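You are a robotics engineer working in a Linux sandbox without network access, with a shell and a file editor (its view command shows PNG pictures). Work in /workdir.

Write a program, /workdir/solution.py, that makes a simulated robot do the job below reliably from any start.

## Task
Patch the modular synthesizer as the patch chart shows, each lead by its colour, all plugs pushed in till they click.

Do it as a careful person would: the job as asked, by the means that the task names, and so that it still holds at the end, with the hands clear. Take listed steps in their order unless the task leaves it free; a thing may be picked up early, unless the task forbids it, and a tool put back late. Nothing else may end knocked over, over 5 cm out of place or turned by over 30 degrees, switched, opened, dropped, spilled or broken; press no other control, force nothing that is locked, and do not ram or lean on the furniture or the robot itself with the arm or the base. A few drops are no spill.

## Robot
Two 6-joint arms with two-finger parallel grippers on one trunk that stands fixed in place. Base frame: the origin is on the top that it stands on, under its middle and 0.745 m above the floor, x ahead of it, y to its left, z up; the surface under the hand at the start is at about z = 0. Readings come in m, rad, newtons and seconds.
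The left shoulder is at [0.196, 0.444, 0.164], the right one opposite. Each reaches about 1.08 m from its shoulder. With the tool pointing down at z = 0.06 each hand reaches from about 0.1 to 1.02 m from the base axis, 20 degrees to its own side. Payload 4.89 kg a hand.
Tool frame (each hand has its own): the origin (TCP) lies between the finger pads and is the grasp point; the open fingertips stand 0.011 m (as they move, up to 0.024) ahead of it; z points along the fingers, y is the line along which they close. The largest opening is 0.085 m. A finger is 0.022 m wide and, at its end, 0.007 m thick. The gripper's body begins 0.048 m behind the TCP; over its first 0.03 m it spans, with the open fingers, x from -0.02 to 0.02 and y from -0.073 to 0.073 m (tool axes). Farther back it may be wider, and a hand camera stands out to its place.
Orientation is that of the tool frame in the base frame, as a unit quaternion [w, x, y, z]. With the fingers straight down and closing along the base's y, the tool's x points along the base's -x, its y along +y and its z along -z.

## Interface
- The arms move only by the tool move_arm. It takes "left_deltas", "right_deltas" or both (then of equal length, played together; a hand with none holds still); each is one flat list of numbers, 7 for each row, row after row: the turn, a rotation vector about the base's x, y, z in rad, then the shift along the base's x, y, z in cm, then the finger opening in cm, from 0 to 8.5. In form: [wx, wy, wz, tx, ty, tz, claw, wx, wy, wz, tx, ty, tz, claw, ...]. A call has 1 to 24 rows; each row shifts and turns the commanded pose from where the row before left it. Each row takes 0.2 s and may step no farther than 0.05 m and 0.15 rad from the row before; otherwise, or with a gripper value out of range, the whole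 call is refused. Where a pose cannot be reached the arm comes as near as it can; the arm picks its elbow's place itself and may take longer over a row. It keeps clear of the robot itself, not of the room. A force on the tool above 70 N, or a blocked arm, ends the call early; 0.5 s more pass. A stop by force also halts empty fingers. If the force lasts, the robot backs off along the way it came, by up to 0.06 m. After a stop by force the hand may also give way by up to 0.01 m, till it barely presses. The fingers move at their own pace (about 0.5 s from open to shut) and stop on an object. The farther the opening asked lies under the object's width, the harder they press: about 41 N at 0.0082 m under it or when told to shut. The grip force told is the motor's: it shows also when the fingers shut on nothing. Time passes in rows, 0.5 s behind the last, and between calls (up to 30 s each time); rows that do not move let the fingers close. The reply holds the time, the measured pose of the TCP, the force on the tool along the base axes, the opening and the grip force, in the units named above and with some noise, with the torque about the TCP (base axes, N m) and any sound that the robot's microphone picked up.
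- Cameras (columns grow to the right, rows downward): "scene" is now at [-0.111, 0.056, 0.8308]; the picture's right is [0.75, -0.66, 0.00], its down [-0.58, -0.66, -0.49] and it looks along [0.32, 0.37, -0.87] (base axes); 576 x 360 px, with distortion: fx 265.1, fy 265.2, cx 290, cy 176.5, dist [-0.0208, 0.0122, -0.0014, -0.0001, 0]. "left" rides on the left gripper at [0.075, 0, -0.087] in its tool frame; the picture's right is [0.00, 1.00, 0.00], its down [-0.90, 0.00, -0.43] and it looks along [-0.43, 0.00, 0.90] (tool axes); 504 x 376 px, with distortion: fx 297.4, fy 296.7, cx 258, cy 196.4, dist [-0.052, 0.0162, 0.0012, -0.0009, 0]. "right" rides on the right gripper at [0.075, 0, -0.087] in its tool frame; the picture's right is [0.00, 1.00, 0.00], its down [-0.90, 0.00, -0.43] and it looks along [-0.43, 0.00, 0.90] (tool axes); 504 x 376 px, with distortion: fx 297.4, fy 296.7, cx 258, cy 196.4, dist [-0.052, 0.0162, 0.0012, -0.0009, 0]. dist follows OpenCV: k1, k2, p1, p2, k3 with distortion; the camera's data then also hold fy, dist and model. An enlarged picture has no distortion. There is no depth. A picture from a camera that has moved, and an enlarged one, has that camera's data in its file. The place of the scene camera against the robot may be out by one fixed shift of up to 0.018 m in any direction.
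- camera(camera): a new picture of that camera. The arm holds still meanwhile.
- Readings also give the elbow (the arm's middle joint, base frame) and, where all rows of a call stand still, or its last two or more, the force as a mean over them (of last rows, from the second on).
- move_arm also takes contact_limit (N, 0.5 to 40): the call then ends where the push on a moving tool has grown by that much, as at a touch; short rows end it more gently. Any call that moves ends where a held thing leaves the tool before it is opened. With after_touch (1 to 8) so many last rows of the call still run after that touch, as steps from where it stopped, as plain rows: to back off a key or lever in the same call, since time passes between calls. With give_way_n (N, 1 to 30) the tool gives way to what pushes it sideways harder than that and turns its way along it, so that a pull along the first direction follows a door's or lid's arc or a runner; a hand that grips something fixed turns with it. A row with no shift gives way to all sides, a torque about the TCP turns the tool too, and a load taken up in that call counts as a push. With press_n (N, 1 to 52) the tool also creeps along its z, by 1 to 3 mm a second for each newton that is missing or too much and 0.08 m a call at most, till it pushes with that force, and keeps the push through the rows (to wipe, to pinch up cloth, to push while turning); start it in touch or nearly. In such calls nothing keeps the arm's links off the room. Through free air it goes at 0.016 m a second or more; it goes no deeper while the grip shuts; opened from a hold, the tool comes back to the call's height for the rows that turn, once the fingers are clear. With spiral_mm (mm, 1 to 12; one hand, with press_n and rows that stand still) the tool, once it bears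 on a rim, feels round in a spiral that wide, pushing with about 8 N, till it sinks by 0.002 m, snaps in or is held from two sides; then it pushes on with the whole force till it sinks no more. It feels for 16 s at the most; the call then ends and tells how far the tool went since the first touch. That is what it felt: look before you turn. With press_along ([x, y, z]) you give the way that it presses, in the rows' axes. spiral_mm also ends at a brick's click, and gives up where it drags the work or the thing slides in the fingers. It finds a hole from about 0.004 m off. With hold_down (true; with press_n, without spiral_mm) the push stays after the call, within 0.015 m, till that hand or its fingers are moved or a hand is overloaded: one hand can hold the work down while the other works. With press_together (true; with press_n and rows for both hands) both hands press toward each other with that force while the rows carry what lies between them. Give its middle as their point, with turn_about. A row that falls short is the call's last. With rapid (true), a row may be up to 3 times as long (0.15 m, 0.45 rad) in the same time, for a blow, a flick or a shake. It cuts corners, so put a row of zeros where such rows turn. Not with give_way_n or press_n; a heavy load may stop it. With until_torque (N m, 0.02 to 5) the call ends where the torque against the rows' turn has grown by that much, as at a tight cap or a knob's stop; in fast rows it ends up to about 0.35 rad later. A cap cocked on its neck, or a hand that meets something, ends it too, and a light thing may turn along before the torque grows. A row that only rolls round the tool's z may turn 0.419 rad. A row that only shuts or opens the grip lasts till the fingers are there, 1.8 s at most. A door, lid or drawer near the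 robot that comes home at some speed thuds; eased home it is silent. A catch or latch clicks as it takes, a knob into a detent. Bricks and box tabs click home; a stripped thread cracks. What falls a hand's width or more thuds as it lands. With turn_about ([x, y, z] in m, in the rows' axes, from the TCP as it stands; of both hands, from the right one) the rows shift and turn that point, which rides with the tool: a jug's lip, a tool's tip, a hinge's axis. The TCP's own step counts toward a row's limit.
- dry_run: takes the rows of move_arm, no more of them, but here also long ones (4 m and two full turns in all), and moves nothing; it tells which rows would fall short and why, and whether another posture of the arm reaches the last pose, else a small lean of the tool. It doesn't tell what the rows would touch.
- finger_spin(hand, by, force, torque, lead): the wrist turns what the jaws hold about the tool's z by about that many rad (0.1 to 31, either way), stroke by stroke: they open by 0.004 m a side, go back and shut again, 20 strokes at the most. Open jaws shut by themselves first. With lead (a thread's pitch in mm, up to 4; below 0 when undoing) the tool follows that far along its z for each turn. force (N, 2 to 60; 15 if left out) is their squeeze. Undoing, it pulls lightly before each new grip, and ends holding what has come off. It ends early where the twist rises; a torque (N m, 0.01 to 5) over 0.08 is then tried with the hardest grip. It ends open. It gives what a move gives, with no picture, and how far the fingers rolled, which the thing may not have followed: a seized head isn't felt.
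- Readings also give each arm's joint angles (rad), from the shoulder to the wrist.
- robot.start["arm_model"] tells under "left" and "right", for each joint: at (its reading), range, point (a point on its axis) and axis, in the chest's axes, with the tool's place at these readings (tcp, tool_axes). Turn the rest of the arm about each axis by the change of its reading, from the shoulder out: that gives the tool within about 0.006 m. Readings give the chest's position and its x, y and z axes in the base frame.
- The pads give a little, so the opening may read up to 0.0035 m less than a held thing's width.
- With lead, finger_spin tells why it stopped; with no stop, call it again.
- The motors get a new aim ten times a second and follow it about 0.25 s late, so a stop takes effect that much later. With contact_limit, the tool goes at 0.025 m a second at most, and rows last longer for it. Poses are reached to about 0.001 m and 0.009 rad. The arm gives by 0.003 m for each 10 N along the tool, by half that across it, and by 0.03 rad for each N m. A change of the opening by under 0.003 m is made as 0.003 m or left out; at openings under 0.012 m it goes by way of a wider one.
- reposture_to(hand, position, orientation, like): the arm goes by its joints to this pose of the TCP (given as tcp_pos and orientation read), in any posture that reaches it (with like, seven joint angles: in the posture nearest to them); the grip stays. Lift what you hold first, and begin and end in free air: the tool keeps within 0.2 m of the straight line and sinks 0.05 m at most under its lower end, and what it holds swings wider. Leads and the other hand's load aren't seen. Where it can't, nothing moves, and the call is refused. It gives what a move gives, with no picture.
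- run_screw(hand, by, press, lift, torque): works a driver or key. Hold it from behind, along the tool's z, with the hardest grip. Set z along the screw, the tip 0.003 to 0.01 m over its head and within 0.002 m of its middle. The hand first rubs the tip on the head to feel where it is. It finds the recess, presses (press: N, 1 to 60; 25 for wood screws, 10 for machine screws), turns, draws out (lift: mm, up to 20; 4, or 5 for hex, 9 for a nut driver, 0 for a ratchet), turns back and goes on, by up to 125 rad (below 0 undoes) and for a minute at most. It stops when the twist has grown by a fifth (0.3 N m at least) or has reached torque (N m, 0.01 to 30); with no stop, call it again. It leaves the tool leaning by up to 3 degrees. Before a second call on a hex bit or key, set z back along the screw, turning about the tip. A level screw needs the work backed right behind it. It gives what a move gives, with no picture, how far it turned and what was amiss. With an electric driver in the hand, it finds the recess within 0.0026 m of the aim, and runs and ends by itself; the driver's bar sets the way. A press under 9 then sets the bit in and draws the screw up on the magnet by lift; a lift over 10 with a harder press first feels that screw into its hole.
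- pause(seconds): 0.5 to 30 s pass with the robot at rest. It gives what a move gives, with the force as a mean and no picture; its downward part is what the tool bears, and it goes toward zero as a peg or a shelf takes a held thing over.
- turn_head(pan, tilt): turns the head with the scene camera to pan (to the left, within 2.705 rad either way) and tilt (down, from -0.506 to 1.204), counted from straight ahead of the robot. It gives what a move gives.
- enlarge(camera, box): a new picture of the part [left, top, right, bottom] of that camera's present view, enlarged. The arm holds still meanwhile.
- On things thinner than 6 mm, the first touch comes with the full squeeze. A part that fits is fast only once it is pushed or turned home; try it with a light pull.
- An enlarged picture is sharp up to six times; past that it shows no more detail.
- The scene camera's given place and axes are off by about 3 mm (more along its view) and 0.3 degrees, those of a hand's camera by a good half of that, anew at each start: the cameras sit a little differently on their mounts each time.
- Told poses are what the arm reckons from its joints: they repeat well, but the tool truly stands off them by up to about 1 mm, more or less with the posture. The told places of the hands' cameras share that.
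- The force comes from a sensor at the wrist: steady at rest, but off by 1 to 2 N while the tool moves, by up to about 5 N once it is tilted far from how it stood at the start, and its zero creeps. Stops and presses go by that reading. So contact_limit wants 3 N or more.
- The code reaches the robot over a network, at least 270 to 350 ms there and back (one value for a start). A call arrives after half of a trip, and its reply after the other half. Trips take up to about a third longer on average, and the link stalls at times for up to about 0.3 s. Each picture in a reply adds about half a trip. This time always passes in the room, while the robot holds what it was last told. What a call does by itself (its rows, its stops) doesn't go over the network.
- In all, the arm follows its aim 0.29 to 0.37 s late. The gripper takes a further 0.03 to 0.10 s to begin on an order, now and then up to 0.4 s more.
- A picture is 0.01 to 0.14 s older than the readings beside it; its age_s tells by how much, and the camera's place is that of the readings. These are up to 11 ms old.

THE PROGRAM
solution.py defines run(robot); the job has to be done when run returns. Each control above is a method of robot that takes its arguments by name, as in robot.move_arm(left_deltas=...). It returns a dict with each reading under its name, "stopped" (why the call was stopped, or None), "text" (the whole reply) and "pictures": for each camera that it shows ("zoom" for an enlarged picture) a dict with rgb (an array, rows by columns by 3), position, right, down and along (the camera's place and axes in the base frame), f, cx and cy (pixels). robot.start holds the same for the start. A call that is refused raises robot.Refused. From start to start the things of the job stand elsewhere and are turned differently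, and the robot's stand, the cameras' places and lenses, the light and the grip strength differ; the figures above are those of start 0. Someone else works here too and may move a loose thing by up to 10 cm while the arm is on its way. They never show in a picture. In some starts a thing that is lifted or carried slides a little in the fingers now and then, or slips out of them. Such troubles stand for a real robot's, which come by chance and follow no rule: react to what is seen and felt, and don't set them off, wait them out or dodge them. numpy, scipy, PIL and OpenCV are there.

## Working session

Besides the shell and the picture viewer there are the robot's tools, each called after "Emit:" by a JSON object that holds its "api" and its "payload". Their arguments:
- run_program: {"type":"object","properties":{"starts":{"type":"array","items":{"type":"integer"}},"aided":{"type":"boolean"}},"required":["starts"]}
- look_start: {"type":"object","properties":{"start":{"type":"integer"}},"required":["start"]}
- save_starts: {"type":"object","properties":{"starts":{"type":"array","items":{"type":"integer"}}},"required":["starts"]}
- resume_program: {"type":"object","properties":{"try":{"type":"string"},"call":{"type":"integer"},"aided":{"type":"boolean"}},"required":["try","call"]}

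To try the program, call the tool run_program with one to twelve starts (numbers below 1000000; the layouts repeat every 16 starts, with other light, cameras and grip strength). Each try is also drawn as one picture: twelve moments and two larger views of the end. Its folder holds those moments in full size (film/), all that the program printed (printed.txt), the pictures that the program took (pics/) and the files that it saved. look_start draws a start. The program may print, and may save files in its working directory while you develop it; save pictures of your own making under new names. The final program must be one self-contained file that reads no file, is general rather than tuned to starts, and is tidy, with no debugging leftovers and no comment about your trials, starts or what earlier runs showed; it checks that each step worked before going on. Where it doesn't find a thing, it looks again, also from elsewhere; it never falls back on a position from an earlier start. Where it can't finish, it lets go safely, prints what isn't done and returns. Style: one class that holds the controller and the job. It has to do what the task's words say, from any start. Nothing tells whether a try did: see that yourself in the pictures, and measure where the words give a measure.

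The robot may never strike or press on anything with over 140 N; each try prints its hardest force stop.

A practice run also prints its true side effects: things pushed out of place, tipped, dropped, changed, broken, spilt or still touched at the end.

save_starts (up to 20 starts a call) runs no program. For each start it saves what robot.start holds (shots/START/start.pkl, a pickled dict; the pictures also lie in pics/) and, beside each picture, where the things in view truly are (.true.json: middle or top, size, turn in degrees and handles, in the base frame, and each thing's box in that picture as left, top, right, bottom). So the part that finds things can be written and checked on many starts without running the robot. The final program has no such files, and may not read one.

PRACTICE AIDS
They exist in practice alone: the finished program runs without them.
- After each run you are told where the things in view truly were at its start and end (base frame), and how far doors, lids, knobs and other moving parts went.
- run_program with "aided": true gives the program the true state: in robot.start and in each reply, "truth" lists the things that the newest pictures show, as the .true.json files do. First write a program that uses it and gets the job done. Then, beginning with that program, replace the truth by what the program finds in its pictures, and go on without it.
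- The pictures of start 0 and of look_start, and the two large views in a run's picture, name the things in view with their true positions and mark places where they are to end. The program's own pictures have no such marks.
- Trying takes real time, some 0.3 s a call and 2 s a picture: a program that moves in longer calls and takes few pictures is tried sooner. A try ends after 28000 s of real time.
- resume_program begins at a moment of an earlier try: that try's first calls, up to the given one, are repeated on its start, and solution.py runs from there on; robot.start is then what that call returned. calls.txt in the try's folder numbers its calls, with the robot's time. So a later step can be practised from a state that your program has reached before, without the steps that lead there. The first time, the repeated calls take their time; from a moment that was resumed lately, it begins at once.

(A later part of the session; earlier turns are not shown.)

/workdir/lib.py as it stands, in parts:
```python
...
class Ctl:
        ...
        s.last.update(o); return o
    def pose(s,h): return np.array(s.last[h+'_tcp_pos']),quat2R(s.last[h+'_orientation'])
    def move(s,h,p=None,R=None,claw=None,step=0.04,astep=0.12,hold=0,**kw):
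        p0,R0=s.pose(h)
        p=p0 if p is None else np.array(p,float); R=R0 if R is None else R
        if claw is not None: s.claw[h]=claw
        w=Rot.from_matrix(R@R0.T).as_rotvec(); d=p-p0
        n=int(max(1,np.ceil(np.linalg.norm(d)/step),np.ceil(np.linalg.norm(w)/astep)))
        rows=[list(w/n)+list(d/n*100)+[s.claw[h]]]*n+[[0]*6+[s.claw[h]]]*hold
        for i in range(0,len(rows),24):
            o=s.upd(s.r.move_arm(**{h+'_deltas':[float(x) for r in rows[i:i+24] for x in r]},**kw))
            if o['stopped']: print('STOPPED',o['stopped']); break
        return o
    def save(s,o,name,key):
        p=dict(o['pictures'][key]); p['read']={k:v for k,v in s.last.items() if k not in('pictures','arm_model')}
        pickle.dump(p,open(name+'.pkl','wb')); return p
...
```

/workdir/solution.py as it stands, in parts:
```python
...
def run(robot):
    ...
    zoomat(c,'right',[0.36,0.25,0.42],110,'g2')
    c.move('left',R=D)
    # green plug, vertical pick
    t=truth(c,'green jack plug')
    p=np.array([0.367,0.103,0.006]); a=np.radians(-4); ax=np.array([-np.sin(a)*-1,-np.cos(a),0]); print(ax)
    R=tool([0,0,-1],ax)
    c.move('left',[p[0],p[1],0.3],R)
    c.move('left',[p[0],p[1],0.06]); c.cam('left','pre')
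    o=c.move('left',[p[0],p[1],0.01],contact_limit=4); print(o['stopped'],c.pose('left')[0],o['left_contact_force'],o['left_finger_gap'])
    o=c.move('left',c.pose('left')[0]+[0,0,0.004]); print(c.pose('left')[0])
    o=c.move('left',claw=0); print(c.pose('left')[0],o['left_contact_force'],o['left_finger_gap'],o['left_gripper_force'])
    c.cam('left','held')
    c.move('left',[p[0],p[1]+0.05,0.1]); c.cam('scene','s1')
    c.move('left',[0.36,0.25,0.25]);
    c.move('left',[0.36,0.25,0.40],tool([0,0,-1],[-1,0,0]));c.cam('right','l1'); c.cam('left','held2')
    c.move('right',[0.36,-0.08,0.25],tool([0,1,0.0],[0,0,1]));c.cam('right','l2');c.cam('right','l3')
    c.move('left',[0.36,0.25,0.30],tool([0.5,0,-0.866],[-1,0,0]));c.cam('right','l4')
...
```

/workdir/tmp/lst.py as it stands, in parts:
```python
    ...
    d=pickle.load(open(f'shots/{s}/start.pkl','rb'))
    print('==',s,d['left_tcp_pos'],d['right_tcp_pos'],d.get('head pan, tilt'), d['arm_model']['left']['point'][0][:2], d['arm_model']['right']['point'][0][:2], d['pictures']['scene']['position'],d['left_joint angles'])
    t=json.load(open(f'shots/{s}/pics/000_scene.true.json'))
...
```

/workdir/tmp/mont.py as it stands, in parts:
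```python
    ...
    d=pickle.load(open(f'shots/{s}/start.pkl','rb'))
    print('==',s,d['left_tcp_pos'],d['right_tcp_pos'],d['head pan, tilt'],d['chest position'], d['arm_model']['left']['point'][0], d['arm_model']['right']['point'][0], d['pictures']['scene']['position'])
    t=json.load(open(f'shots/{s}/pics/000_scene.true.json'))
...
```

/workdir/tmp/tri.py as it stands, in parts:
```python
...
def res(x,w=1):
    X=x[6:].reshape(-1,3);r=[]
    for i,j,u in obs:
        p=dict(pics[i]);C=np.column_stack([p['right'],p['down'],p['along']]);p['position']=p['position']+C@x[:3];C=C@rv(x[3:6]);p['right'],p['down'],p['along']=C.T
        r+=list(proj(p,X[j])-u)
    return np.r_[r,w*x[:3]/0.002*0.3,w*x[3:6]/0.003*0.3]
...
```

```bash
cd /workdir; mkdir -p src; cat > src/a_head.py <<'E'
"""Patches a modular synthesizer as its patch chart shows.

The left hand does the work. It picks a plug up from above, the right hand holds
the plug by its pin for a moment, and the left hand takes it again nearly along
its axis, so that it can stand the plug in its jack and push it home.
"""
import cv2
import numpy as np
from scipy.ndimage import gaussian_filter, map_coordinates
from scipy.optimize import least_squares
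from scipy.spatial.transform import Rotation

X, Y, UP = np.eye(3)
HANDS = ("left", "right")

# Arms: link lengths, and the mirror that turns the left arm into the right one.
UPPER_ARM, FOREARM, SIDESTEP, WRIST, TOOL = 0.425, 0.392, 0.134, 0.1, 0.242
MIRROR = {"left": np.array([1.0, -1.0, 1.0]), "right": np.ones(3)}
FINGERTIP = 0.0245      # ahead of the TCP, with the fingers nearly shut
COLUMN, SHOULDER, ARM, ELBOW, LOWER_ARM, WRIST_1, WRIST_2, FLANGE, GRIPPER = range(9)

# Synthesizer, in its own frame: x toward the knobs, y toward the first module.
PANEL_Z, MODULE = 0.056, 0.0762
CASE = np.array([0.085, 0.166, 0.058])
JACKS = np.array([[x, (1.5 - module) * MODULE + y, PANEL_Z] for module in range(4)
                  for x, y in ((-0.003, MODULE / 4), (-0.025, -MODULE / 4), (-0.049, MODULE / 4))])
KNOBS = np.array([[0.038, (3.5 - k) * MODULE / 2, PANEL_Z] for k in range(8)])
RING, HOLE = 0.0055, 0.0023

# Patch chart: half its footprint and its height; it leans away from the robot.
CHART = np.array([0.097, 0.21, 0.265])

# Plugs are placed by the middle of the barrel's front face and the way the pin points.
PIN, PIN_RADIUS, BARREL, BARREL_RADIUS, PLUG_BODY = 0.014, 0.00175, 0.024, 0.006, 0.036
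CORD = 0.27
HUES = {"red": 2, "yellow": 48, "green": 128, "blue": 222}


class Trouble(Exception):
    """A step did not work."""


def unit(v):
    return v / np.linalg.norm(v, axis=-1, keepdims=True)


def dot(a, b):
    return (a * b).sum(-1)


def turn(rotation_vector):
    return Rotation.from_rotvec(rotation_vector).as_matrix()


def heading(azimuth, elevation=0.0):
    """The unit vector with this azimuth and elevation."""
    azimuth, elevation = np.broadcast_arrays(azimuth, elevation)
    flat = np.cos(elevation)
    return np.stack([np.cos(azimuth) * flat, np.sin(azimuth) * flat, np.sin(elevation)], -1)


def frame(z, x):
    """The rotation with this z axis whose x axis lies nearest to x."""
    z = unit(np.asarray(z, float))
    x = unit(x - z * dot(x, z)[..., None])
    return np.stack([x, np.cross(z, x), z + 0 * x], -1)


def grid(*ranges):
    """Every combination of the given values, as one flat array for each range."""
    return [g.ravel() for g in np.meshgrid(*ranges, indexing="ij")]


def box_distance(points, low, high):
    d = np.maximum(low - points, points - high)
    return np.linalg.norm(np.maximum(d, 0), axis=-1) + np.minimum(d.max(-1), 0)


def sphere_gap(centres_a, radii_a, centres_b, radii_b):
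    """The least gap between two sets of spheres."""
    square = (dot(centres_a, centres_a)[..., :, None] + dot(centres_b, centres_b)[..., None, :]
              - 2 * centres_a @ np.swapaxes(centres_b, -1, -2))
    return (np.sqrt(np.maximum(square, 0)) - radii_a[:, None] - radii_b).min((-1, -2))


def placed(points, place):
    """Points of a thing that stands at place (x, y, yaw), in the base frame."""
    return points @ turn(place[2] * UP).T + [place[0], place[1], 0]


def local(points, place):
    """Points of the base frame as a thing at place (x, y, yaw) has them."""
    return (points - [place[0], place[1], 0]) @ turn(place[2] * UP)


def sample(image, pixels, outside=np.nan):
    return map_coordinates(image, [pixels[..., 1], pixels[..., 0]], order=1, cval=outside)

E
cat > src/b_ctl.py <<'E'

class Patcher:
    """The controller of both arms, and the job."""

    def __init__(self, robot):
        self.robot = robot
        self.state = dict(robot.start)
        self.random = np.random.default_rng(0)
        chest = np.array(self.state["chest position"])
        model = self.state["arm_model"]
        self.shoulder = {h: chest + model[h]["point"][0] for h in HANDS}
        self.limits = {h: np.delete(model[h]["range"], 2, 0).T for h in HANDS}
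        self.claw = {h: min(0.085, self.state[h + "_finger_gap"]) for h in HANDS}
        lens = self.state["pictures"]["left"]
        position, rotation = self.pose("left")
        self.lens = lens
        self.eye = rotation.T @ (lens["position"] - position)
        self.eye_axes = rotation.T @ np.column_stack([lens["right"], lens["down"], lens["along"]])
        self.eye_error = np.zeros(6)
        self.synth = None
        self.chart = None
        self.seated = {}
        self.tether = None

    # ------------------------------------------------------------------ kinematics

    def pose(self, hand):
        w, x, y, z = self.state[hand + "_orientation"]
        return np.array(self.state[hand + "_tcp_pos"]), Rotation.from_quat([x, y, z, w]).as_matrix()

    def joints(self, hand):
        return np.delete(self.state[hand + "_joint angles"], 2)

    def inverse(self, hand, position, rotation):
        """Joint angles for tool poses, elbow up; NaN where out of reach."""
        mirror = MIRROR[hand]
        x, z = rotation[..., 0] * mirror, rotation[..., 2] * mirror
        wrist = (position - self.shoulder[hand]) * mirror - TOOL * z
        with np.errstate(invalid="ignore", divide="ignore"):
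            swing = (np.arctan2(wrist[..., 1], wrist[..., 0])
                     - np.arcsin(SIDESTEP / np.hypot(wrist[..., 0], wrist[..., 1])))
            ahead = heading(swing)
            side = np.cross(UP, ahead)
            link = unit(np.cross(z, side))
            far, high = dot(wrist - WRIST * link, ahead), (wrist - WRIST * link)[..., 2]
            bend = np.arccos((far ** 2 + high ** 2 - UPPER_ARM ** 2 - FOREARM ** 2) / (2 * UPPER_ARM * FOREARM))
            lift = np.arctan2(far, high) - np.arctan2(FOREARM * np.sin(bend), UPPER_ARM + FOREARM * np.cos(bend))
            pitch = lift + bend + np.arctan2(link[..., 2], dot(link, ahead))
            pitch = (pitch + 1.35) % (2 * np.pi) - 1.35
            yaw = np.arccos(np.clip(dot(z, side), -1, 1))
            roll = np.arctan2(dot(x, np.cross(link, z)), -dot(x, link))
        return np.stack([swing, lift, bend, pitch, yaw, roll], -1)

    def forward(self, hand, joints):
        """Tool poses for joint angles, and the arm as capsules (ends, radius, number of spheres)."""
        swing, lift, bend, pitch, yaw, roll = np.moveaxis(joints, -1, 0)
        ahead = heading(swing)
        side = np.cross(UP, ahead)
        upper, lower = heading(swing, np.pi / 2 - lift), heading(swing, np.pi / 2 - lift - bend)
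        link = heading(swing, pitch - lift - bend)
        z = np.cos(yaw)[..., None] * side + np.sin(yaw)[..., None] * np.cross(side, link)
        x = np.sin(roll)[..., None] * np.cross(link, z) - np.cos(roll)[..., None] * link
        side, upper, lower, link, z, x = (v * MIRROR[hand] for v in (side, upper, lower, link, z, x))
        root = self.shoulder[hand] + 0 * side
        elbow = root + UPPER_ARM * upper
        knuckle = elbow + FOREARM * lower
        wrist = knuckle + SIDESTEP * side + WRIST * link
        capsules = [(root - 0.14 * UP, root + 0.01 * UP, 0.07, 3),
                    (root + 0.04 * side, root + 0.158 * side, 0.06, 3),
                    (root + 0.138 * side + 0.07 * upper, elbow + 0.138 * side, 0.05, 7),
                    (elbow + 0.027 * side, elbow + 0.147 * side, 0.058, 3),
                    (elbow + 0.007 * side, knuckle + 0.007 * side, 0.04, 9),
                    (knuckle - 0.015 * side, knuckle + 0.127 * side, 0.04, 4),
                    (wrist - 0.112 * link, wrist, 0.04, 4),
                    (wrist - 0.02 * z, wrist + 0.11 * z, 0.04, 5)]
        return wrist + TOOL * z, frame(z, x), capsules

    @staticmethod
    def gripper_spheres(opening):
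        """The gripper as spheres (x, y, z, radius) in its tool frame."""
        half = opening / 2
        spheres = [(0, 0, -0.125, 0.04), (0.08, 0, -0.096, 0.021), (0.055, 0, -0.113, 0.012)]
        for s in (-1, 1):
            spheres += [(0, s * 0.018, -0.068, 0.02), (0, s * 0.025, -0.088, 0.02),
                        (-0.042, s * 0.008, -0.09, 0.016), (-0.042, s * 0.008, -0.108, 0.016)]
            for t in (-1, 1):
                spheres += [(t * 0.008, s * (half + 0.0035), z, 0.004) for z in (0.021, 0.013, 0.005, -0.003)]
                spheres += [(t * 0.005, s * (half + 0.007), -0.016, 0.009),
                            (t * 0.005, s * (half + 0.023), -0.026, 0.009),
                            (t * 0.008, s * (0.7 * half + 0.009), -0.037, 0.011),
                            (t * 0.008, s * (0.6 * half + 0.036), -0.043, 0.011),
                            (t * 0.008, s * (0.35 * half + 0.048), -0.063, 0.012)]
        return np.array(spheres)

    def body(self, hand, joints, opening=None):
        """Arm and gripper as spheres: their centres, their radii and the parts they belong to."""
        position, rotation, capsules = self.forward(hand, joints)
        gripper = self.gripper_spheres(max(self.claw[hand], 0.012) if opening is None else opening)
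        centres = np.stack([a + (b - a) * t for a, b, _, n in capsules for t in np.linspace(0, 1, n)], -2)
        centres = np.concatenate([centres, position[..., None, :] + gripper[:, :3] @ np.swapaxes(rotation, -1, -2)], -2)
        counts = [c[3] for c in capsules]
        radii = np.r_[np.repeat([c[2] for c in capsules], counts), gripper[:, 3]]
        return centres, radii, np.repeat(np.arange(9), counts + [len(gripper)])

    def obstacle_distance(self, points):
        """How far points are from all that stands on the table."""
        distance = box_distance(points, np.array([-0.2, -0.9, -1]), np.array([0.8, -0.1, 0.1]))
        if self.synth is not None:
            p = local(points, self.synth)
            distance = np.minimum(distance, box_distance(p, -CASE, CASE))
            distance = np.minimum(distance, box_distance(p, KNOBS[-1] - 0.009, KNOBS[0] + [0.009, 0.009, 0.013]))
            for jack in self.seated:
                above = np.maximum(p[..., 2] - PANEL_Z - PLUG_BODY, 0)
                aside = np.linalg.norm(p[..., :2] - JACKS[jack, :2], axis=-1)
                distance = np.minimum(distance, np.hypot(above, aside) - BARREL_RADIUS)
        if self.chart is not None:
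            p = local(points, self.chart)
            face = (p + CHART[0] * X) @ unit(np.array([-CHART[2], 0, 2 * CHART[0] - 0.01]))
            distance = np.minimum(distance, np.maximum(box_distance(p, -CHART, CHART), face))
        return distance

    def leeway(self, hand, joints, opening=None, other=True):
        """What is left, in metres, of the room that postures need; below zero they will not do."""
        centres, radii, part = self.body(hand, joints, opening)

        def spheres(which):
            return centres[..., which, :], radii[which]

        moving, thick = spheres(part > SHOULDER)
        room = np.minimum(self.obstacle_distance(moving), moving[..., 2] + np.where(thick < 0.01, 0.02, 0))
        limits = self.limits[hand]
        margins = [(room - thick - np.where(thick > 0.03, 0.015, 0.002)).min(-1),
                   sphere_gap(*spheres(part <= ARM), *spheres(part >= WRIST_1)) - 0.015,
                   sphere_gap(*spheres(part == LOWER_ARM), *spheres(part >= FLANGE)) - 0.015,
                   0.3 * (np.minimum(joints - limits[0], limits[1] - joints).min(-1) - 0.03),
                   0.3 * (np.sin(joints[..., 4]) - 0.25),
                   0.3 * (joints[..., 2] - 0.35)]
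        if other:
            partner = HANDS[hand == "left"]
            margins.append(sphere_gap(centres, radii, *self.body(partner, self.joints(partner))[:2]) - 0.02)
        return np.nan_to_num(np.min(margins, 0), nan=-1.0)

    # ------------------------------------------------------------------ motion

    def call(self, name, **arguments):
        reply = getattr(self.robot, name)(**arguments)
        self.state.update(reply)
        return reply

    def follow(self, hand, positions, rotations, **options):
        """Plays one row for each pose; returns the last reply, early where a call is stopped."""
        position, rotation = self.pose(hand)
        shifts = np.diff([position, *positions], axis=0)
        chain = Rotation.from_matrix([rotation, *rotations])
        turns = (chain[1:] * chain[:-1].inv()).as_rotvec()
        rows = np.column_stack([turns, 100 * shifts, np.full(len(shifts), 100 * self.claw[hand])])
        for first in range(0, len(rows), 24):
            reply = self.call("move_arm", **{hand + "_deltas": rows[first:first + 24].ravel().tolist()}, **options)
            if reply["stopped"]:
                break
        return reply

    def line(self, hand, position, rotation=None, step=0.03, **options):
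        """Moves the tool straight to a pose."""
        start, facing = self.pose(hand)
        swing = np.zeros(3) if rotation is None else Rotation.from_matrix(rotation @ facing.T).as_rotvec()
        count = int(max(np.linalg.norm(position - start) / step, np.linalg.norm(swing) / 0.12)) + 1
        share = np.arange(1, count + 1)[:, None] / count
        return self.follow(hand, start + share * (position - start), turn(share * swing) @ facing, **options)

    def shift(self, hand, by, **options):
        return self.line(hand, self.pose(hand)[0] + by, **options)

    def grip(self, hand, opening):
        """Sets the fingers and returns the gap that they reach."""
        self.claw[hand] = opening
        return self.shift(hand, np.zeros(3))[hand + "_finger_gap"]

    @staticmethod
    def joint_path(corners, step):
        legs = [np.linspace(a, b, int(np.abs(b - a).max() / step) + 2)[1:] for a, b in zip(corners, corners[1:])]
        return np.vstack([corners[0], *legs])

    def plan(self, hand, goal):
        """A path in joint space that keeps clear of everything, and within the cord's reach if tethered."""
        start = self.joints(hand)
        ends = np.array([start, goal])
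        positions, rotations, _ = self.forward(hand, ends)
        need = min(0.01, self.leeway(hand, ends).min() - 0.001)
        raised = [self.inverse(hand, positions + rise * UP, rotations) for rise in (0.05, 0.1, 0.2)]
        routes = [[]] + [list(r[k]) for r in raised for k in (slice(1), slice(1, 2), slice(2))]
        for k in range(300):
            spread = 0.1 + 0.003 * k
            routes.append([start + (goal - start) * t + self.random.normal(0, spread, 6) * [1, 0.6, 0.6, 1, 1, 0.5]
                           for t in ([0.5], [0.3, 0.7])[k % 2]])
        for route in routes:
            if np.isnan(route).any():
                continue
            path = self.joint_path([start, *route, goal], 0.06)
            if hand == "left" and self.tether is not None:
                reach = np.linalg.norm(self.forward(hand, path)[0] - self.tether, axis=1)
                if reach.max() > max(0.19, reach[0] + 0.005, reach[-1] + 0.005):
                    continue
            if self.leeway(hand, path).min() >= need:
                return self.joint_path([start, *route, goal], 0.004)
        raise Trouble(f"no free way for the {hand} arm")

    def travel(self, hand, position, rotation, speed=1.0):
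        """Takes the tool to a pose by a planned path."""
        goal = self.inverse(hand, position, rotation)
        if self.leeway(hand, goal) < -0.02:
            raise Trouble(f"a pose is out of the {hand} arm's reach")
        path = self.plan(hand, goal)
        positions, rotations, _ = self.forward(hand, path)
        chain = Rotation.from_matrix(rotations)
        effort = np.max([np.linalg.norm(np.diff(positions, axis=0), axis=1) / 0.04,
                         (chain[1:] * chain[:-1].inv()).magnitude() / 0.125,
                         np.abs(np.diff(path, axis=0)).max(1) / 0.14], 0).cumsum() / speed
        marks = np.linspace(0, effort[-1], int(effort[-1]) + 2)[1:]
        rows = np.minimum(np.searchsorted(effort, marks) + 1, len(path) - 1)
        reply = self.follow(hand, positions[rows], rotations[rows])
        if reply["stopped"] or np.linalg.norm(self.pose(hand)[0] - position) > 0.01:
            raise Trouble(f"the {hand} arm did not arrive ({reply['stopped']})")

E
cat > src/c_see.py <<'E'
    # ------------------------------------------------------------------ pictures

    def look(self, target=None, width=None):
        """A picture of the left hand's camera: all of its view, or this many metres round a target."""
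        rows, columns = self.lens["rgb"].shape[:2]
        size = np.array([columns, rows], float)
        middle, half = size / 2, size / 2
        if target is not None:
            position, rotation = self.pose("left")
            x, y, depth = (rotation.T @ (target - position) - self.eye) @ self.eye_axes
            half = half * np.clip(self.lens["f"] * width / depth / columns, 1 / 6, 1)
            middle = np.array([self.lens["cx"], self.lens["cy"]]) + self.lens["f"] * np.array([x, y]) / depth
            middle = np.clip(middle, half, size - half)
        box = np.clip([middle - half, middle + half], 0, size).ravel().tolist()
        return self.call("enlarge", camera="left", box=box)["pictures"]["zoom"]

    def camera(self, view, error=None):
        """Where the camera of a view stood and its axes, with the error of its mount taken out."""
        error = self.eye_error if error is None else error
        axes = np.column_stack([view["right"], view["down"], view["along"]])
        return view["position"] + axes @ error[:3], axes @ turn(error[3:])

    def project(self, view, points, error=None):
        origin, axes = self.camera(view, error)
        p = (points - origin) @ axes
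        return view["f"] * p[..., :2] / np.maximum(p[..., 2:], 1e-3) + [view["cx"], view["cy"]]

    def ray(self, view, pixel):
        origin, axes = self.camera(view)
        return origin, unit(axes @ np.r_[(pixel - np.array([view["cx"], view["cy"]])) / view["f"], 1])

    def aim(self, target, distance, turns=(0.0,), leans=(0.0,)):
        """Takes the camera to this distance from a target, with the first turn and lean that can be had."""
        for yaw, lean in zip(*grid(turns, leans)):
            rotation = turn(yaw * UP) @ turn(lean * Y) @ frame(-UP, -X)
            position = target - rotation @ (self.eye + distance * unit(self.eye_axes @ [0, -0.2, 1]))
            if self.leeway("left", self.inverse("left", position, rotation)) > 0.005:
                self.travel("left", position, rotation)
                return True
        return False

    # ------------------------------------------------------------------ the synthesizer

    def match_panel(self, view):
        """Matches the light and dark modules to a view: the score and the synthesizer's place."""
        cell = 0.003
        u, v = np.meshgrid(np.arange(-0.075, 0.076, cell), np.arange(-0.165, 0.166, cell), indexing="ij")
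        pattern = np.where(np.floor(v / MODULE) % 2 == 1, 1.0, 0.2)
        pattern[np.abs(v) > 2 * MODULE] = 0.35
        for knob in KNOBS:
            pattern[np.hypot(u - knob[0], v - knob[1]) < 0.008] = 0.25
        grey = gaussian_filter(view["rgb"].mean(2), 1.0)
        origin, along = self.ray(view, np.array(view["rgb"].shape[1::-1]) / 2)
        middle = origin + along * (PANEL_Z - origin[2]) / along[2]
        steps = np.arange(-0.39, 0.39, cell)
        plane = np.stack(np.broadcast_arrays(steps[:, None], steps, PANEL_Z), -1)
        best = (-1.0, None)
        for yaw in np.radians(np.arange(-60, 61, 2.5)):
            place = [middle[0], middle[1], yaw]
            flat = sample(grey, self.project(view, placed(plane, place)), np.median(grey))
            scores = cv2.matchTemplate(flat.astype(np.float32), pattern.astype(np.float32), cv2.TM_CCOEFF_NORMED)
            i, j = np.unravel_index(scores.argmax(), scores.shape)
            if scores[i, j] > best[0]:
                centre = placed(plane[i + pattern.shape[0] // 2, j + pattern.shape[1] // 2], place)
                best = (scores[i, j], np.array([centre[0], centre[1], yaw]))
        return best

    def find_rings(self, view, place, reach):
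        """The pixels of the free jacks that a view shows within reach of where they are expected."""
        grey = gaussian_filter(view["rgb"].mean(2), 0.7)
        circle = heading(np.linspace(0, 2 * np.pi, 32, endpoint=False))
        found = {}
        for jack, centre in enumerate(placed(JACKS, place)):
            if jack in self.seated or np.isnan(sample(grey, self.project(view, centre + 0.008 * circle))).any():
                continue
            band = np.clip(1.2 * np.linalg.norm(centre - view["position"]) / view["f"], 0.0004, 0.001)
            for offsets in (np.arange(-reach, reach, 0.0005), np.linspace(-0.0005, 0.0005, 15)):
                dx, dy = grid(offsets, offsets)
                centres = centre + np.column_stack([dx, dy, 0 * dx])
                rim, hole = (np.nan_to_num(sample(grey, self.project(view, centres[:, None] + (r - band) * circle))
                                           - sample(grey, self.project(view, centres[:, None] + (r + band) * circle)))
                             for r in (RING, HOLE))
                scores = np.abs(np.tanh(rim / 40).mean(1)) + np.abs(np.tanh(hole / 40).mean(1))
                best = scores.argmax()
                centre = centres[best]
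            if scores[best] > 0.8:
                found[jack] = self.project(view, centre)
        return found

    def fit_panel(self, views, place, reach, calibrate=False):
        """Fits the synthesizer's place to its jacks and, if asked, the camera's mount too. None if too few show."""
        seen = [(view, rings) for view in views if (rings := self.find_rings(view, place, reach))]

        def misses(p):
            error = p[3:] if calibrate else None
            return np.vstack([(self.project(view, placed(JACKS[list(rings)], p), error) - list(rings.values()))
                              * np.linalg.norm(view["position"] - [p[0], p[1], PANEL_Z]) / view["f"]
                              for view, rings in seen])

        def residuals(p):
            return np.r_[misses(p).ravel() / 0.0003, p[3:] / np.repeat([0.001, 0.002], 3)[:len(p) - 3]]

        if sum(len(rings) for _, rings in seen) < 3:
            return None
        start = np.r_[place, self.eye_error] if calibrate else place
        fit = least_squares(residuals, start, loss="soft_l1", x_scale=1e-3).x
        good = np.linalg.norm(misses(fit), axis=1) < 0.001
        self.note("panel", fit * 1000, good.sum(), len(good), np.median(np.abs(misses(fit))) * 1000)
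        if good.sum() < max(3, 0.6 * len(good)):
            return None
        if calibrate:
            self.eye_error = fit[3:]
        return fit[:3]

E
cat > src/z_dev.py <<'E'
    def note(self, *a):
        print(f"[{self.state['time']:.0f}]", *[np.round(x, 4) if isinstance(x, (np.ndarray, float)) else x for x in a], flush=True)

    def truth(self, name):
        return [t for t in self.state.get("truth", []) if t["name"] == name]

    def snap(self, cam, target=None, half=100):
        if target is None:
            return self.call("camera", camera=cam)
        p = self.robot.start["pictures"][cam] if cam == "scene" else None
        if p is None:
            pos, R = self.pose(cam); o = pos + R @ self.eye; A = R @ self.eye_axes; p = dict(self.robot.start["pictures"][cam], position=o, right=A[:, 0], down=A[:, 1], along=A[:, 2])
        u = self.project(p, np.array(target), np.zeros(6)); H, W = p["rgb"].shape[:2]
        h = np.array([half, half * H / W]); u = np.clip(u, h, [W, H] - h)
        return self.call("enlarge", camera=cam, box=np.r_[u - h, u + h].tolist())

    def tell(self, tag, hand="left"):
        s = self.state
        self.note(tag, self.pose(hand)[0], "F", s[hand + "_contact_force"], "T", s[hand + "_ft_torque"], "gap", s[hand + "_finger_gap"], s[hand + "_gripper_force"], s["stopped"], {k: s[k] for k in s if "sound" in k}, [l for l in s["text"].split("\n") if not l.startswith(("left", "right", "chest", "head", "time"))])

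np.set_printoptions(precision=4, suppress=True, linewidth=200)
E
cat > exp1.py <<'E'
def run(robot):
    c=Patcher(robot); D=frame(-UP,-X)
    c.chart=np.array([0.512,0.398,np.radians(2)])
    c.line('left',np.array([0.30,0.45,0.33]),D)
    sc,pl=c.match_panel(c.look()); c.note(sc,pl); c.synth=pl
    views=[]
    for y,turns in ((0.08,(0,)),(-0.08,(0,)),(0.08,(-1.5,-1.2,-0.9)),(-0.08,(1.5,1.2,0.9))):
        t=placed(np.array([-0.025,y,PANEL_Z]),pl)
        c.note(c.aim(t,0.24,turns,(0,-0.2,0.2))); views.append(c.look(t,0.19))
    c.synth=c.fit_panel(views,pl,0.007,True)
    # touch the panel
    c.grip('left',0.012)
    t=placed(np.array([-0.055,-0.018,PANEL_Z]),c.synth)
    c.travel('left',t+0.05*UP,D); c.line('left',t+0.015*UP,step=0.001,contact_limit=3); c.tell('panel'); c.call('pause',seconds=0.5); c.tell('panel')
    c.shift('left',0.1*UP)
    t=np.array([0.25,0.72,0]); c.travel('left',t+0.15*UP,D);c.line('left',t+0.035*UP); c.line('left',t+0.015*UP,step=0.001,contact_limit=3); c.tell('table'); c.call('pause',seconds=0.5); c.tell('table')
    c.shift('left',0.1*UP); c.grip('left',0.03)
    c.look()
    T=c.truth('yellow jack plug'); c.note(T)
    P=np.array(T[0]['centre']); yaw=np.radians(T[0]['yaw']%180); yaw=yaw if yaw<1.57 else yaw-np.pi; a=heading(yaw+np.pi/2); F=P+0.011*a
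    R=frame(-UP,a); g=F-0.013*a; g[2]=0.0015+FINGERTIP
    c.travel('left',g+0.05*UP,R); c.look(F,0.08); c.line('left',g); c.grip('left',0); c.tell('grip'); c.look(F,0.06)
    p,R=c.pose('left'); f=R.T@(F-p); ax=R.T@a
    c.shift('left',0.2*UP)
    V=np.array([0.33,0.54,0.26]); a=heading(-np.pi/2,0.15); Rl=frame(np.cross(X,a)*np.sign(np.cross(X,a)@-UP),a)
    c.travel('left',V-Rl@f,Rl); c.look(V,0.06)
    Rr=frame(-a,X); c.grip('right',0.02)
    c.note(c.inverse('right',V+0.08*a,Rr),c.inverse('right',V+0.08*a,frame(-a,-X)))
    c.travel('right',V+0.09*a,Rr); c.tell('r','right'); c.snap('right',V,80)
    c.line('right',V+(0.004+FINGERTIP)*a,step=0.01,contact_limit=5); c.tell('r','right'); c.snap('right',V,80); c.look(V,0.06)
    c.grip('right',0); c.tell('r','right'); c.tell('l'); c.snap('right',V,80); c.look(V,0.06)
    c.grip('left',0.024); c.tell('r','right'); c.snap('right',V,80)
    cc=Rl[:,2]; ps=[];Rs=[]
    for g in np.radians(np.linspace(90,25,11))[1:]:
        z=a*np.cos(g)+cc*np.sin(g); R=frame(z,a*np.sin(g)-cc*np.cos(g)); s=(np.pi/2-g)/np.radians(65)
        ps.append(V-(0.013+0.003*s)*a-(f[2]*(1-s)+s*(FINGERTIP-0.010))*z);Rs.append(R)
    c.follow('left',ps,Rs); c.tell('l'); c.snap('right',V,80); c.look(V,0.06)
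    c.grip('left',0); c.tell('l');c.tell('r','right'); c.snap('right',V,80); c.look(V,0.06)
    c.grip('right',0.02); c.shift('right',0.08*a); c.snap('right',V,80); c.look(V,0.06); c.snap('scene',V,70)
    p,R=c.pose('left'); c.note('inhand',R.T@(V-p),R.T@a, c.truth('yellow jack plug'))
E
cat > mk.sh <<'E'
#!/bin/bash
# build a development solution.py from the parts and an experiment
cd /workdir; cat src/[a-y]_*.py src/z_dev.py $1 > solution.py; python3 -m py_compile solution.py
E
chmod +x mk.sh; ./mk.sh exp1.py
```

```text
(no output)
```

Emit:
{"api": "run_program", "payload": {"starts": [6], "aided": true}}

```text
start 6: the program crashed; ended at 12 s after 7 calls; force stops 0; side effects: none; picture: runs/006_start6/film.png
truly, at the start (base frame, m): red synthesizer lead middle [0.091, 0.71, 0.003]; red jack plug middle [0.112, 0.804, 0.006], turned 153.0 degrees; yellow synthesizer lead middle [0.346, 0.701, 0.003]; yellow jack plug middle [0.315, 0.793, 0.006], turned -177.0 degrees; yellow jack plug middle [0.367, 0.796, 0.006], turned -176.0 degrees; blue synthesizer lead middle [0.1, 0.186, 0.003]; green synthesizer lead middle [0.343, 0.194, 0.003]; modular synthesizer middle [0.265, 0.47, 0.034], turned -75.0 degrees; patch chart middle [0.512, 0.398, 0.133], turned -88.0 degrees; longest diffuser block middle [0.315, -0.075, 0.048], turned -90.0 degrees; medium diffuser block middle [0.39, -0.15, 0.026], turned -90.0 degrees; long diffuser block middle [0.24, -0.075, 0.037], turned -90.0 degrees; medium diffuser block middle [0.315, -0.15, 0.026], turned -90.0 degrees; long diffuser block middle [0.39, -0.225, 0.037], turned -90.0 degrees; long diffuser block middle [0.24, -0.15, 0.037], turned -90.0 degrees; medium diffuser block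 middle [0.315, -0.225, 0.026], turned -90.0 degrees
truly, at the end (base frame, m): red synthesizer lead middle [0.091, 0.71, 0.003]; red jack plug middle [0.112, 0.804, 0.006], turned 153.0 degrees; yellow synthesizer lead middle [0.346, 0.701, 0.003]; yellow jack plug middle [0.315, 0.793, 0.006], turned -177.0 degrees; yellow jack plug middle [0.367, 0.796, 0.006], turned -176.0 degrees; blue synthesizer lead middle [0.1, 0.186, 0.003]; green synthesizer lead middle [0.343, 0.194, 0.003]; modular synthesizer middle [0.265, 0.47, 0.034], turned -75.0 degrees; patch chart middle [0.512, 0.398, 0.133], turned -88.0 degrees; longest diffuser block middle [0.315, -0.075, 0.048], turned -90.0 degrees; medium diffuser block middle [0.39, -0.15, 0.026], turned -90.0 degrees; long diffuser block middle [0.24, -0.075, 0.037], turned -90.0 degrees; medium diffuser block middle [0.315, -0.15, 0.026], turned -90.0 degrees; long diffuser block middle [0.39, -0.225, 0.037], turned -90.0 degrees; long diffuser block middle [0.24, -0.15, 0.037], turned -90.0 degrees; medium diffuser block middle [0.315, -0.225, 0.026], turned -90.0 degrees
[2] 0.8887159 [0.2642 0.4676 0.2618]
[5] True
[8] True
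Traceback (most recent call last):
  File "solution.py", line 466, in run
    c.note(c.aim(t,0.24,turns,(0,-0.2,0.2))); views.append(c.look(t,0.19))
           ~~~~~^^^^^^^^^^^^^^^^^^^^^^^^^^^
  File "solution.py", line 360, in aim
    self.travel("left", position, rotation)
    ~~~~~~~~~~~^^^^^^^^^^^^^^^^^^^^^^^^^^^^
  File "solution.py", line 321, in travel
    raise Trouble(f"the {hand} arm did not arrive ({reply['stopped']})")
<run_path>.Trouble: the left arm did not arrive (None)
```

```bash
cd /workdir; sed -i 's/np.array(\[0.8, -0.1, 0.1\])/np.array([0.8, -0.04, 0.1])/' src/b_ctl.py; cat > exp2.py <<'E'
import pickle,time
def run(robot):
    c=Patcher(robot); D=frame(-UP,-X)
    c.line('left',np.array([0.36,0.55,0.33]),D)
    rng=np.random.default_rng(1); out=[]; t0=time.time()
    q0=c.joints('left')
    while len(out)<150:
        p=np.array([0.06,0.42,0])+heading(rng.uniform(-1.5,1.5))*rng.uniform(0.17,0.32)+UP*rng.uniform(0.02,0.3)
        R=turn(heading(rng.uniform(-3.2,3.2))*rng.uniform(0,0.6))@turn(UP*rng.uniform(-3.2,3.2))@D
        q=c.inverse('left',p,R); lw=c.leeway('left',q)
        if not -0.03<lw<0.04: continue
        path=np.linspace(q0,q,13)
        if c.leeway('left',path).min()<lw-0.001: continue
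        P,Rs,_=c.forward('left',path); ch=Rotation.from_matrix(Rs)
        rows=np.column_stack([(ch[1:]*ch[:-1].inv()).as_rotvec(),100*np.diff(P,axis=0),np.full(12,1.2)])
        o=robot.dry_run(left_deltas=rows.ravel().tolist())
        out.append((path,o))
        if len(out)<5: print(round(lw,3),o)
    pickle.dump(out,open('dry.pkl','wb')); print(time.time()-t0)
E
./mk.sh exp2.py
```

```text
(no output)
```

Emit:
{"api": "run_program", "payload": {"starts": [6], "aided": true}}

```text
start 6: the program ran to its end; ended at 55 s after 151 calls; force stops 0; side effects: none; picture: runs/007_start6/film.png
truly, at the start (base frame, m): red synthesizer lead middle [0.091, 0.71, 0.003]; red jack plug middle [0.112, 0.804, 0.006], turned 153.0 degrees; yellow synthesizer lead middle [0.346, 0.701, 0.003]; yellow jack plug middle [0.315, 0.793, 0.006], turned -177.0 degrees; yellow jack plug middle [0.367, 0.796, 0.006], turned -176.0 degrees; blue synthesizer lead middle [0.1, 0.186, 0.003]; green synthesizer lead middle [0.343, 0.194, 0.003]; modular synthesizer middle [0.265, 0.47, 0.034], turned -75.0 degrees; patch chart middle [0.512, 0.398, 0.133], turned -88.0 degrees; longest diffuser block middle [0.315, -0.075, 0.048], turned -90.0 degrees; medium diffuser block middle [0.39, -0.15, 0.026], turned -90.0 degrees; long diffuser block middle [0.24, -0.075, 0.037], turned -90.0 degrees; medium diffuser block middle [0.315, -0.15, 0.026], turned -90.0 degrees; long diffuser block middle [0.39, -0.225, 0.037], turned -90.0 degrees; long diffuser block middle [0.24, -0.15, 0.037], turned -90.0 degrees; medium diffuser block middle [0.315, -0.225, 0.026], turned -90.0 degrees
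truly, at the end (base frame, m): red synthesizer lead middle [0.091, 0.71, 0.003]; red jack plug middle [0.112, 0.804, 0.006], turned 153.0 degrees; yellow synthesizer lead middle [0.346, 0.701, 0.003]; yellow jack plug middle [0.315, 0.793, 0.006], turned -177.0 degrees; yellow jack plug middle [0.367, 0.796, 0.006], turned -176.0 degrees; blue synthesizer lead middle [0.1, 0.186, 0.003]; green synthesizer lead middle [0.343, 0.194, 0.003]; longest diffuser block middle [0.315, -0.075, 0.048], turned -90.0 degrees; patch chart middle [0.512, 0.398, 0.133], turned -88.0 degrees; modular synthesizer middle [0.265, 0.47, 0.034], turned -75.0 degrees; medium diffuser block middle [0.39, -0.15, 0.026], turned -90.0 degrees; long diffuser block middle [0.24, -0.075, 0.037], turned -90.0 degrees; medium diffuser block middle [0.315, -0.15, 0.026], turned -90.0 degrees; long diffuser block middle [0.39, -0.225, 0.037], turned -90.0 degrees; long diffuser block middle [0.24, -0.15, 0.037], turned -90.0 degrees; medium diffuser block middle [0.315, -0.225, 0.026], turned -90.0 degrees
003], 'corners': [[0.101, 0.784, 0.006], [0.049, 0.673, 0.002], [0.079, 0.655, 0.002], [0.147, 0.76, 0.006]], 'top_z': 0.006}, {'name': 'red jack plug', 'centre': [0.112, 0.804, 0.006], 'size': [0.012, 0.012, 0.05], 'yaw': 153.0, 'tilt': 90, 'foot_top_z': [0.0, 0.012]}, {'name': 'yellow synthesizer lead', 'centre': [0.346, 0.701, 0.003], 'corners': [[0.368, 0.773, 0.006], [0.316, 0.77, 0.006], [0.333, 0.645, 0.002], [0.37, 0.649, 0.002]], 'top_z': 0.006}, {'name': 'yellow jack plug', 'centre': [0.315, 0.793, 0.006], 'size': [0.012, 0.012, 0.05], 'yaw': -177.0, 'tilt': 90, 'foot_top_z': [0.0, 0.012]}, {'name': 'yellow jack plug', 'centre': [0.367, 0.796, 0.006], 'size': [0.012, 0.012, 0.05], 'yaw':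 -176.0, 'tilt': 90, 'foot_top_z': [0.0, 0.012]}, {'name': 'blue synthesizer lead', 'centre': [0.1, 0.186, 0.003], 'corners': [[0.085, 0.241, 0.002], [0.056, 0.224, 0.002], [0.116, 0.112, 0.006], [0.16, 0.14, 0.006]], 'top_z': 0.006}, {'name': 'green synthesizer lead', 'centre': [0.343, 0.194, 0.003], 'corners': [[0.354, 0.248, 0.002], [0.288, 0.144, 0.006], [0.334, 0.12, 0.006], [0.383, 0.232, 0.002]], 'top_z': 0.006}, {'name': 'longest diffuser block', 'centre': [0.315, -0.075, 0.048], 'size': [0.04, 0.04, 0.096], 'yaw': -90.0, 'tilt': 0, 'foot_top_z': [0.0, 0.096]}, {'name': 'patch chart', 'centre': [0.512, 0.398, 0.133], 'size': [0.42, 0.193, 0.265], 'yaw': -88.0, 'tilt': 0, 'foot_top_z': [0.0, 0.265]}, {'name': 'modular synthesizer', 'centre': [0.265, 0.47, 0.034], 'size': [0.332, 0.17, 0.067], 'yaw': -75.0, 'tilt': 0, 'foot_top_z': [0.0, 0.067]}, {'name': 'medium diffuser block', 'centre': [0.39, -0.15, 0.026], 'size': [0.04, 0.04, 0.052], 'yaw': -90.0, 'tilt': 0, 'foot_top_z': [0.0, 0.052]}, {'name': 'long diffuser block', 'centre': [0.24, -0.075, 0.037], 'size': [0.04, 0.04, 0.074], 'yaw': -90.0, 'tilt': 0, 'foot_top_z': [0.0, 0.074]}, {'name': 'medium diffuser block', 'centre': [0.315, -0.15, 0.026], 'size': [0.04, 0.04, 0.052], 'yaw': -90.0, 'tilt': 0, 'foot_top_z': [0.0, 0.052]}, {'name': 'long diffuser block', 'centre': [0.39, -0.225, 0.037], 'size': [0.04, 0.04, 0.074], 'yaw': -90.0, 'tilt': 0, 'foot_top_z': [0.0, 0.074]}, {'name': 'long diffuser block', 'centre': [0.24, -0.15, 0.037], 'size': [0.04, 0.04, 0.074], 'yaw': -90.0, 'tilt': 0, 'foot_top_z': [0.0, 0.074]}, {'name': 'medium diffuser block', 'centre': [0.315, -0.225, 0.026], 'size': [0.04, 0.04, 0.052], 'yaw': -90.0, 'tilt': 0, 'foot_top_z': [0.0, 0.052]}], 'pictures': {}}
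46.643757820129395
```

```bash
cd /workdir; cat > dev.py <<'E'
import pickle, json, glob, os, sys, numpy as np, cv2
src=''.join(open(f).read() for f in sorted(glob.glob('/workdir/src/*.py')))
exec(compile(src,'/workdir/tmp/all.py','exec')); open('/workdir/tmp/all.py','w').write(src)
class Fake:
    Refused=RuntimeError
    def __init__(s,n): s.start=pickle.load(open(f'/workdir/shots/{n%16}/start.pkl','rb'))
def pic(f):
    f=f[:-4] if f.endswith('.png') else f
    d=json.load(open(f+'.json')); d={k:np.array(v) if isinstance(v,list) else v for k,v in d.items()}; d['rgb']=cv2.imread(f+'.png')[...,::-1].copy(); return d
E
python3 - <<'E'
from dev import *
c=Patcher(Fake(6)); out=pickle.load(open('runs/007_start6/dry.pkl','rb'))
print([k for k in out[0][1] if not k.startswith(('left','right'))]); 
rows=[]
for path,o in out:
    C,r,p=c.body('left',path[-1],0.012)
    g=lambda a,b: sphere_gap(C[a],r[a],C[b],r[b])
    txt=[l for l in o['text'].split('\n') if not l.startswith(('left_','right_','chest','head','time'))]
    rows.append((float(c.leeway('left',path[-1],0.012)),g(p<=2,(p>=5)&(p<8)),g(p<=2,p==8),path[-1][2],txt))
rows.sort(key=lambda r:-r[0])
import collections,re
print(collections.Counter(re.sub(r'[-\d.]+','#',str(r[4]))[:260] for r in rows).most_common(8))
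E
```

```text
['stopped', 'text', 'every row is in reach', 'truth', 'pictures']
[("['every row is in reach']", 99), ('["left hand would fall short: row # (row #: the arm would meet the robot\'s body; short by # m and # rad; no clear posture reaches the last pose from here; it does with the tool turned by [#, #, #] rad about the base axes)"]', 22), ('["left hand would fall short: row #, # (row #: the arm would meet the robot\'s body; short by # m and # rad; no clear posture reaches the last pose from here; it does with the tool turned by [#, #, #] rad about the base axes)"]', 13), ('["left hand would fall short: row #, #, # (row #: the arm would meet the robot\'s body; short by # m and # rad; no clear posture reaches the last pose from here; it does with the tool turned by [#, #, #] rad about the base axes)"]', 5), ("['left hand would fall short: row # (row #: joint # at its end (# is at the shoulder); short by # m and # rad; another posture of the arm reaches the last pose)']", 4), ('["left hand would fall short: row #, #, #, # (row #: the arm would meet the robot\'s body; short by # m and # rad; no clear posture reaches the last pose from here; it does with the tool turned by [#, #, #] rad about the base axes)"]', 2), ('["left hand would fall short: row # (row #: the arm would meet the robot\'s body; short by # m and # rad; another posture of the arm reaches the last pose)"]', 2), ('["left hand would fall short: row #, # (row #: the arm would meet the robot\'s body; short by # m and # rad; another posture of the arm reaches the last pose)"]', 2)]
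```

```bash
cd /workdir; cat > tmp/dry.py <<'E'
import sys; sys.path.insert(0,'/workdir')
from dev import *
c=Patcher(Fake(6)); out=pickle.load(open('runs/007_start6/dry.pkl','rb'))
print(out[0][1]['every row is in reach'], {k:v for k,v in [o for p,o in out if 'short' in o['text']][0].items() if k not in('truth',) and not k.startswith(('left_','right_'))}.keys())
rows=[]
for path,o in out:
    if 'at its end' in o['text']: continue
    C,r,p=c.body('left',path[-1],0.012)
    g=lambda a,b: sphere_gap(C[a],r[a],C[b],r[b])
    M=np.array([[g(p==a,p==b) for b in (5,6,7,8)] for a in (0,1,2)])
    i=np.unravel_index(M.argmin(),M.shape)
    rows.append((M.min(),'short' in o['text'],i,path[-1][2]))
rows.sort()
print(' '.join(f"{r[0]*1000:.0f}{'X' if r[1] else '.'}{r[2][0]}{r[2][1]+5}" for r in rows))
E
python3 tmp/dry.py
```

```text
 dict_keys(['stopped', 'text', 'left hand would fall short', 'pictures'])
-16X18 -12X05 -9X18 -5X18 -4X18 -4X18 0X05 1X05 1X05 2X05 2X05 4X18 5X05 5X18 6X18 6X18 7X18 8X05 10.18 12X18 12X18 15X05 16.18 16X05 16X05 17X05 17X18 19X05 19X05 20X05 20.18 21X18 23X05 24X05 25.18 25X18 25X18 27X18 28.18 29.18 29X18 29X05 30.18 30X05 31X05 31X18 31.18 31X18 35.18 35.18 36X18 37X18 37X18 38.18 39.05 40.18 40X18 41.18 43.18 43X18 44.05 44.05 45.18 46.18 47.18 47.18 47.05 47X18 48.18 49.18 49.18 49.18 50.18 50.18 50.05 53.18 53.18 54.18 54.05 56.18 56.18 57.05 57.05 58.18 59.18 59.18 60.05 61.18 61X18 62.18 63.26 63.18 63.18 64.18 64.05 65.18 67.18 67.18 68.05 69.18 69.18 70.26 70.18 71.18 72.18 74.08 74.18 75.18 75.18 77.18 79.05 80.18 83.18 84.26 91.26 94.26 102.18 104.26 105.08 108.18 109.18 109.18 112.18 117.26 130.26 130.26 134.26 141.18 142.18 143.08 145.18 147.26 149.18 154.26 157.26 173.26 174.26 186.26 188.26 192.26 194.18 197.08 204.18 216.08 218.18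 231.08
```

```bash
cd /workdir; cat > tmp/dry2.py <<'E'
import sys; sys.path.insert(0,'/workdir')
from dev import *
c=Patcher(Fake(6)); out=pickle.load(open('runs/007_start6/dry.pkl','rb'))
rows=[]
for path,o in out:
    if 'at its end' in o['text']: continue
    path=c.joint_path([path[0],path[-1]],0.05)
    C,r,p=c.body('left',path,0.012)
    if sphere_gap(C[:,p==0],r[p==0],C[:,p==5],r[p==5]).min()<0.034: continue
    P,R,_=c.forward('left',path)
    def d(pt,parts): return (np.linalg.norm(C[:,parts]-(P+R@pt)[:,None],axis=-1)-r[parts]).min()
    f=[min(d(np.array(pt),p<=2) for pt in pts) for pts in ([[0.08,0,-0.096]],[[0,0,z] for z in(-0.13,-0.1,-0.07)],[[0,y,z] for y in(-.05,.05) for z in(-0.06,-0.03,0)],[[-0.042,0,-0.1]])]
    rows.append((sphere_gap(C[:,p<=2],r[p<=2],C[:,p==8],r[p==8]).min(),'short' in o['text'],f))
rows.sort()
for r in rows[8:52]: print(round(r[0]*1000),'X' if r[1] else '.',np.round(np.array(r[2])*1000).astype(int),end=' | ')
E
python3 tmp/dry2.py
```

```text
10 . [ 31  79  56 114] | 12 X [ 44  56  22 104] | 12 X [152 100  23 122] | 16 . [ 37 109  96 153] | 17 X [116  78  33  74] | 20 . [122 115  44 152] | 21 X [ 61  75  14 119] | 25 . [ 46 115 106 160] | 25 X [160  79  66  47] | 27 X [ 62  79  32 127] | 28 . [ 49 118 107 160] | 29 . [165  85  76  49] | 29 X [126  87  46  77] | 30 . [178 114  51 131] | 31 X [148 109  25 136] | 31 . [ 52 115  90 156] | 31 X [ 89  90  19 112] | 35 . [168  91  55  92] | 35 . [185 123  60 143] | 36 X [122  94  38  98] | 37 X [154  94  35  98] | 37 X [153  85  53  71] | 38 . [ 80 100  49 120] | 40 . [161  89  40  81] | 40 X [160  93  34  98] | 41 . [ 62 112  84 157] | 43 . [100 108  37 150] | 43 X [138 103  20 117] | 45 . [172 104  81  65] | 46 . [148 104  42 110] | 47 . [158 101  57  91] | 47 . [161 105  54  99] | 47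 X [163 103  65  80] | 48 . [ 69 118  83 161] | 49 . [155 104  64  91] | 49 . [ 70 133 130 181] | 49 . [142 131  46 156] | 50 . [ 71 108  81 158] | 50 . [ 80 110  66 130] | 51 . [104 111  65 121] | 53 . [132 133  49 168] | 53 . [ 74 142 119 182] | 54 . [ 75 149 138 188] | 56 . [114 124  69 174] | 
```

```bash
cd /workdir; python3 - <<'E'
import re
s=open('src/b_ctl.py').read()
s=s.replace("""                   sphere_gap(*spheres(part <= ARM), *spheres(part >= WRIST_1)) - 0.015,
""","""                   sphere_gap(*spheres(part <= ARM), *spheres(part >= WRIST_1)) - 0.033,
                   sphere_gap(*spheres(part <= ARM), position[..., None, :] + BULK[:, :3] @ np.swapaxes(rotation, -1, -2),
                              BULK[:, 3]),
""").replace("""        centres, radii, part = self.body(hand, joints, opening)

        def""","""        centres, radii, part = self.body(hand, joints, opening)
        position, rotation, _ = self.forward(hand, joints)

        def""")
s=s.replace('''    def follow(self, hand, positions, rotations, **options):
        """Plays one row for each pose; returns the last reply, early where a call is stopped."""
        position, rotation = self.pose(hand)
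        shifts = np.diff([position, *positions], axis=0)
        chain = Rotation.from_matrix([rotation, *rotations])
        turns = (chain[1:] * chain[:-1].inv()).as_rotvec()
        rows = np.column_stack([turns, 100 * shifts, np.full(len(shifts), 100 * self.claw[hand])])
''','''    def rows(self, hand, positions, rotations):
        """The rows that lead from where the tool is through these poses."""
        position, rotation = self.pose(hand)
        shifts = np.diff([position, *positions], axis=0)
        chain = Rotation.from_matrix([rotation, *rotations])
        turns = (chain[1:] * chain[:-1].inv()).as_rotvec()
        return np.column_stack([turns, 100 * shifts, np.full(len(shifts), 100 * self.claw[hand])])

    def allowed(self, hand, path):
        """Whether the robot itself would follow a path in joint space."""
        picks = np.unique(np.linspace(0, len(path) - 1, 25).round().astype(int))[1:]
        rows = self.rows(hand, *self.forward(hand, path[picks])[:2])
        return "every row is in reach" in self.robot.dry_run(**{hand + "_deltas": rows.ravel().tolist()})

    def follow(self, hand, positions, rotations, **options):
        """Plays one row for each pose; returns the last reply, early where a call is stopped."""
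        rows = self.rows(hand, positions, rotations)
''')
s=s.replace('''        for route in routes:
            if np.isnan''','''        refusals = 0
        for route in routes:
            if np.isnan''')
s=s.replace('''            if self.leeway(hand, path).min() >= need:
                return self.joint_path([start, *route, goal], 0.004)
        raise Trouble(f"no free way for the {hand} arm")
''','''            if self.leeway(hand, path).min() >= need:
                if self.allowed(hand, path):
                    return self.joint_path([start, *route, goal], 0.004)
                refusals += 1
                self.note("refused", self.leeway(hand, goal), goal)
                if refusals == 4:
                    break
        raise NoWay(f"no free way for the {hand} arm")
''').replace('''raise Trouble(f"a pose is out''','''raise NoWay(f"a pose is out''')
open('src/b_ctl.py','w').write(s)
s=open('src/a_head.py').read()
s=s.replace('''range(9)
''','''range(9)
# The spheres (x, y, z, radius) round the gripper that the robot keeps off its own body.
BULK = np.array([[0, y, z, 0.042] for y in (-0.05, 0.05) for z in (-0.06, -0.03, 0)]
                + [[0, 0, -0.07, 0.08], [0, 0, -0.12, 0.08], [-0.042, 0, -0.1, 0.08]])
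''',1).replace('''def unit(v)''','''class NoWay(Trouble):
    """An arm cannot get to a pose; it has not moved."""


def unit(v)''')
open('src/a_head.py','w').write(s)
E
./mk.sh exp1.py
```

```text
(no output)
```

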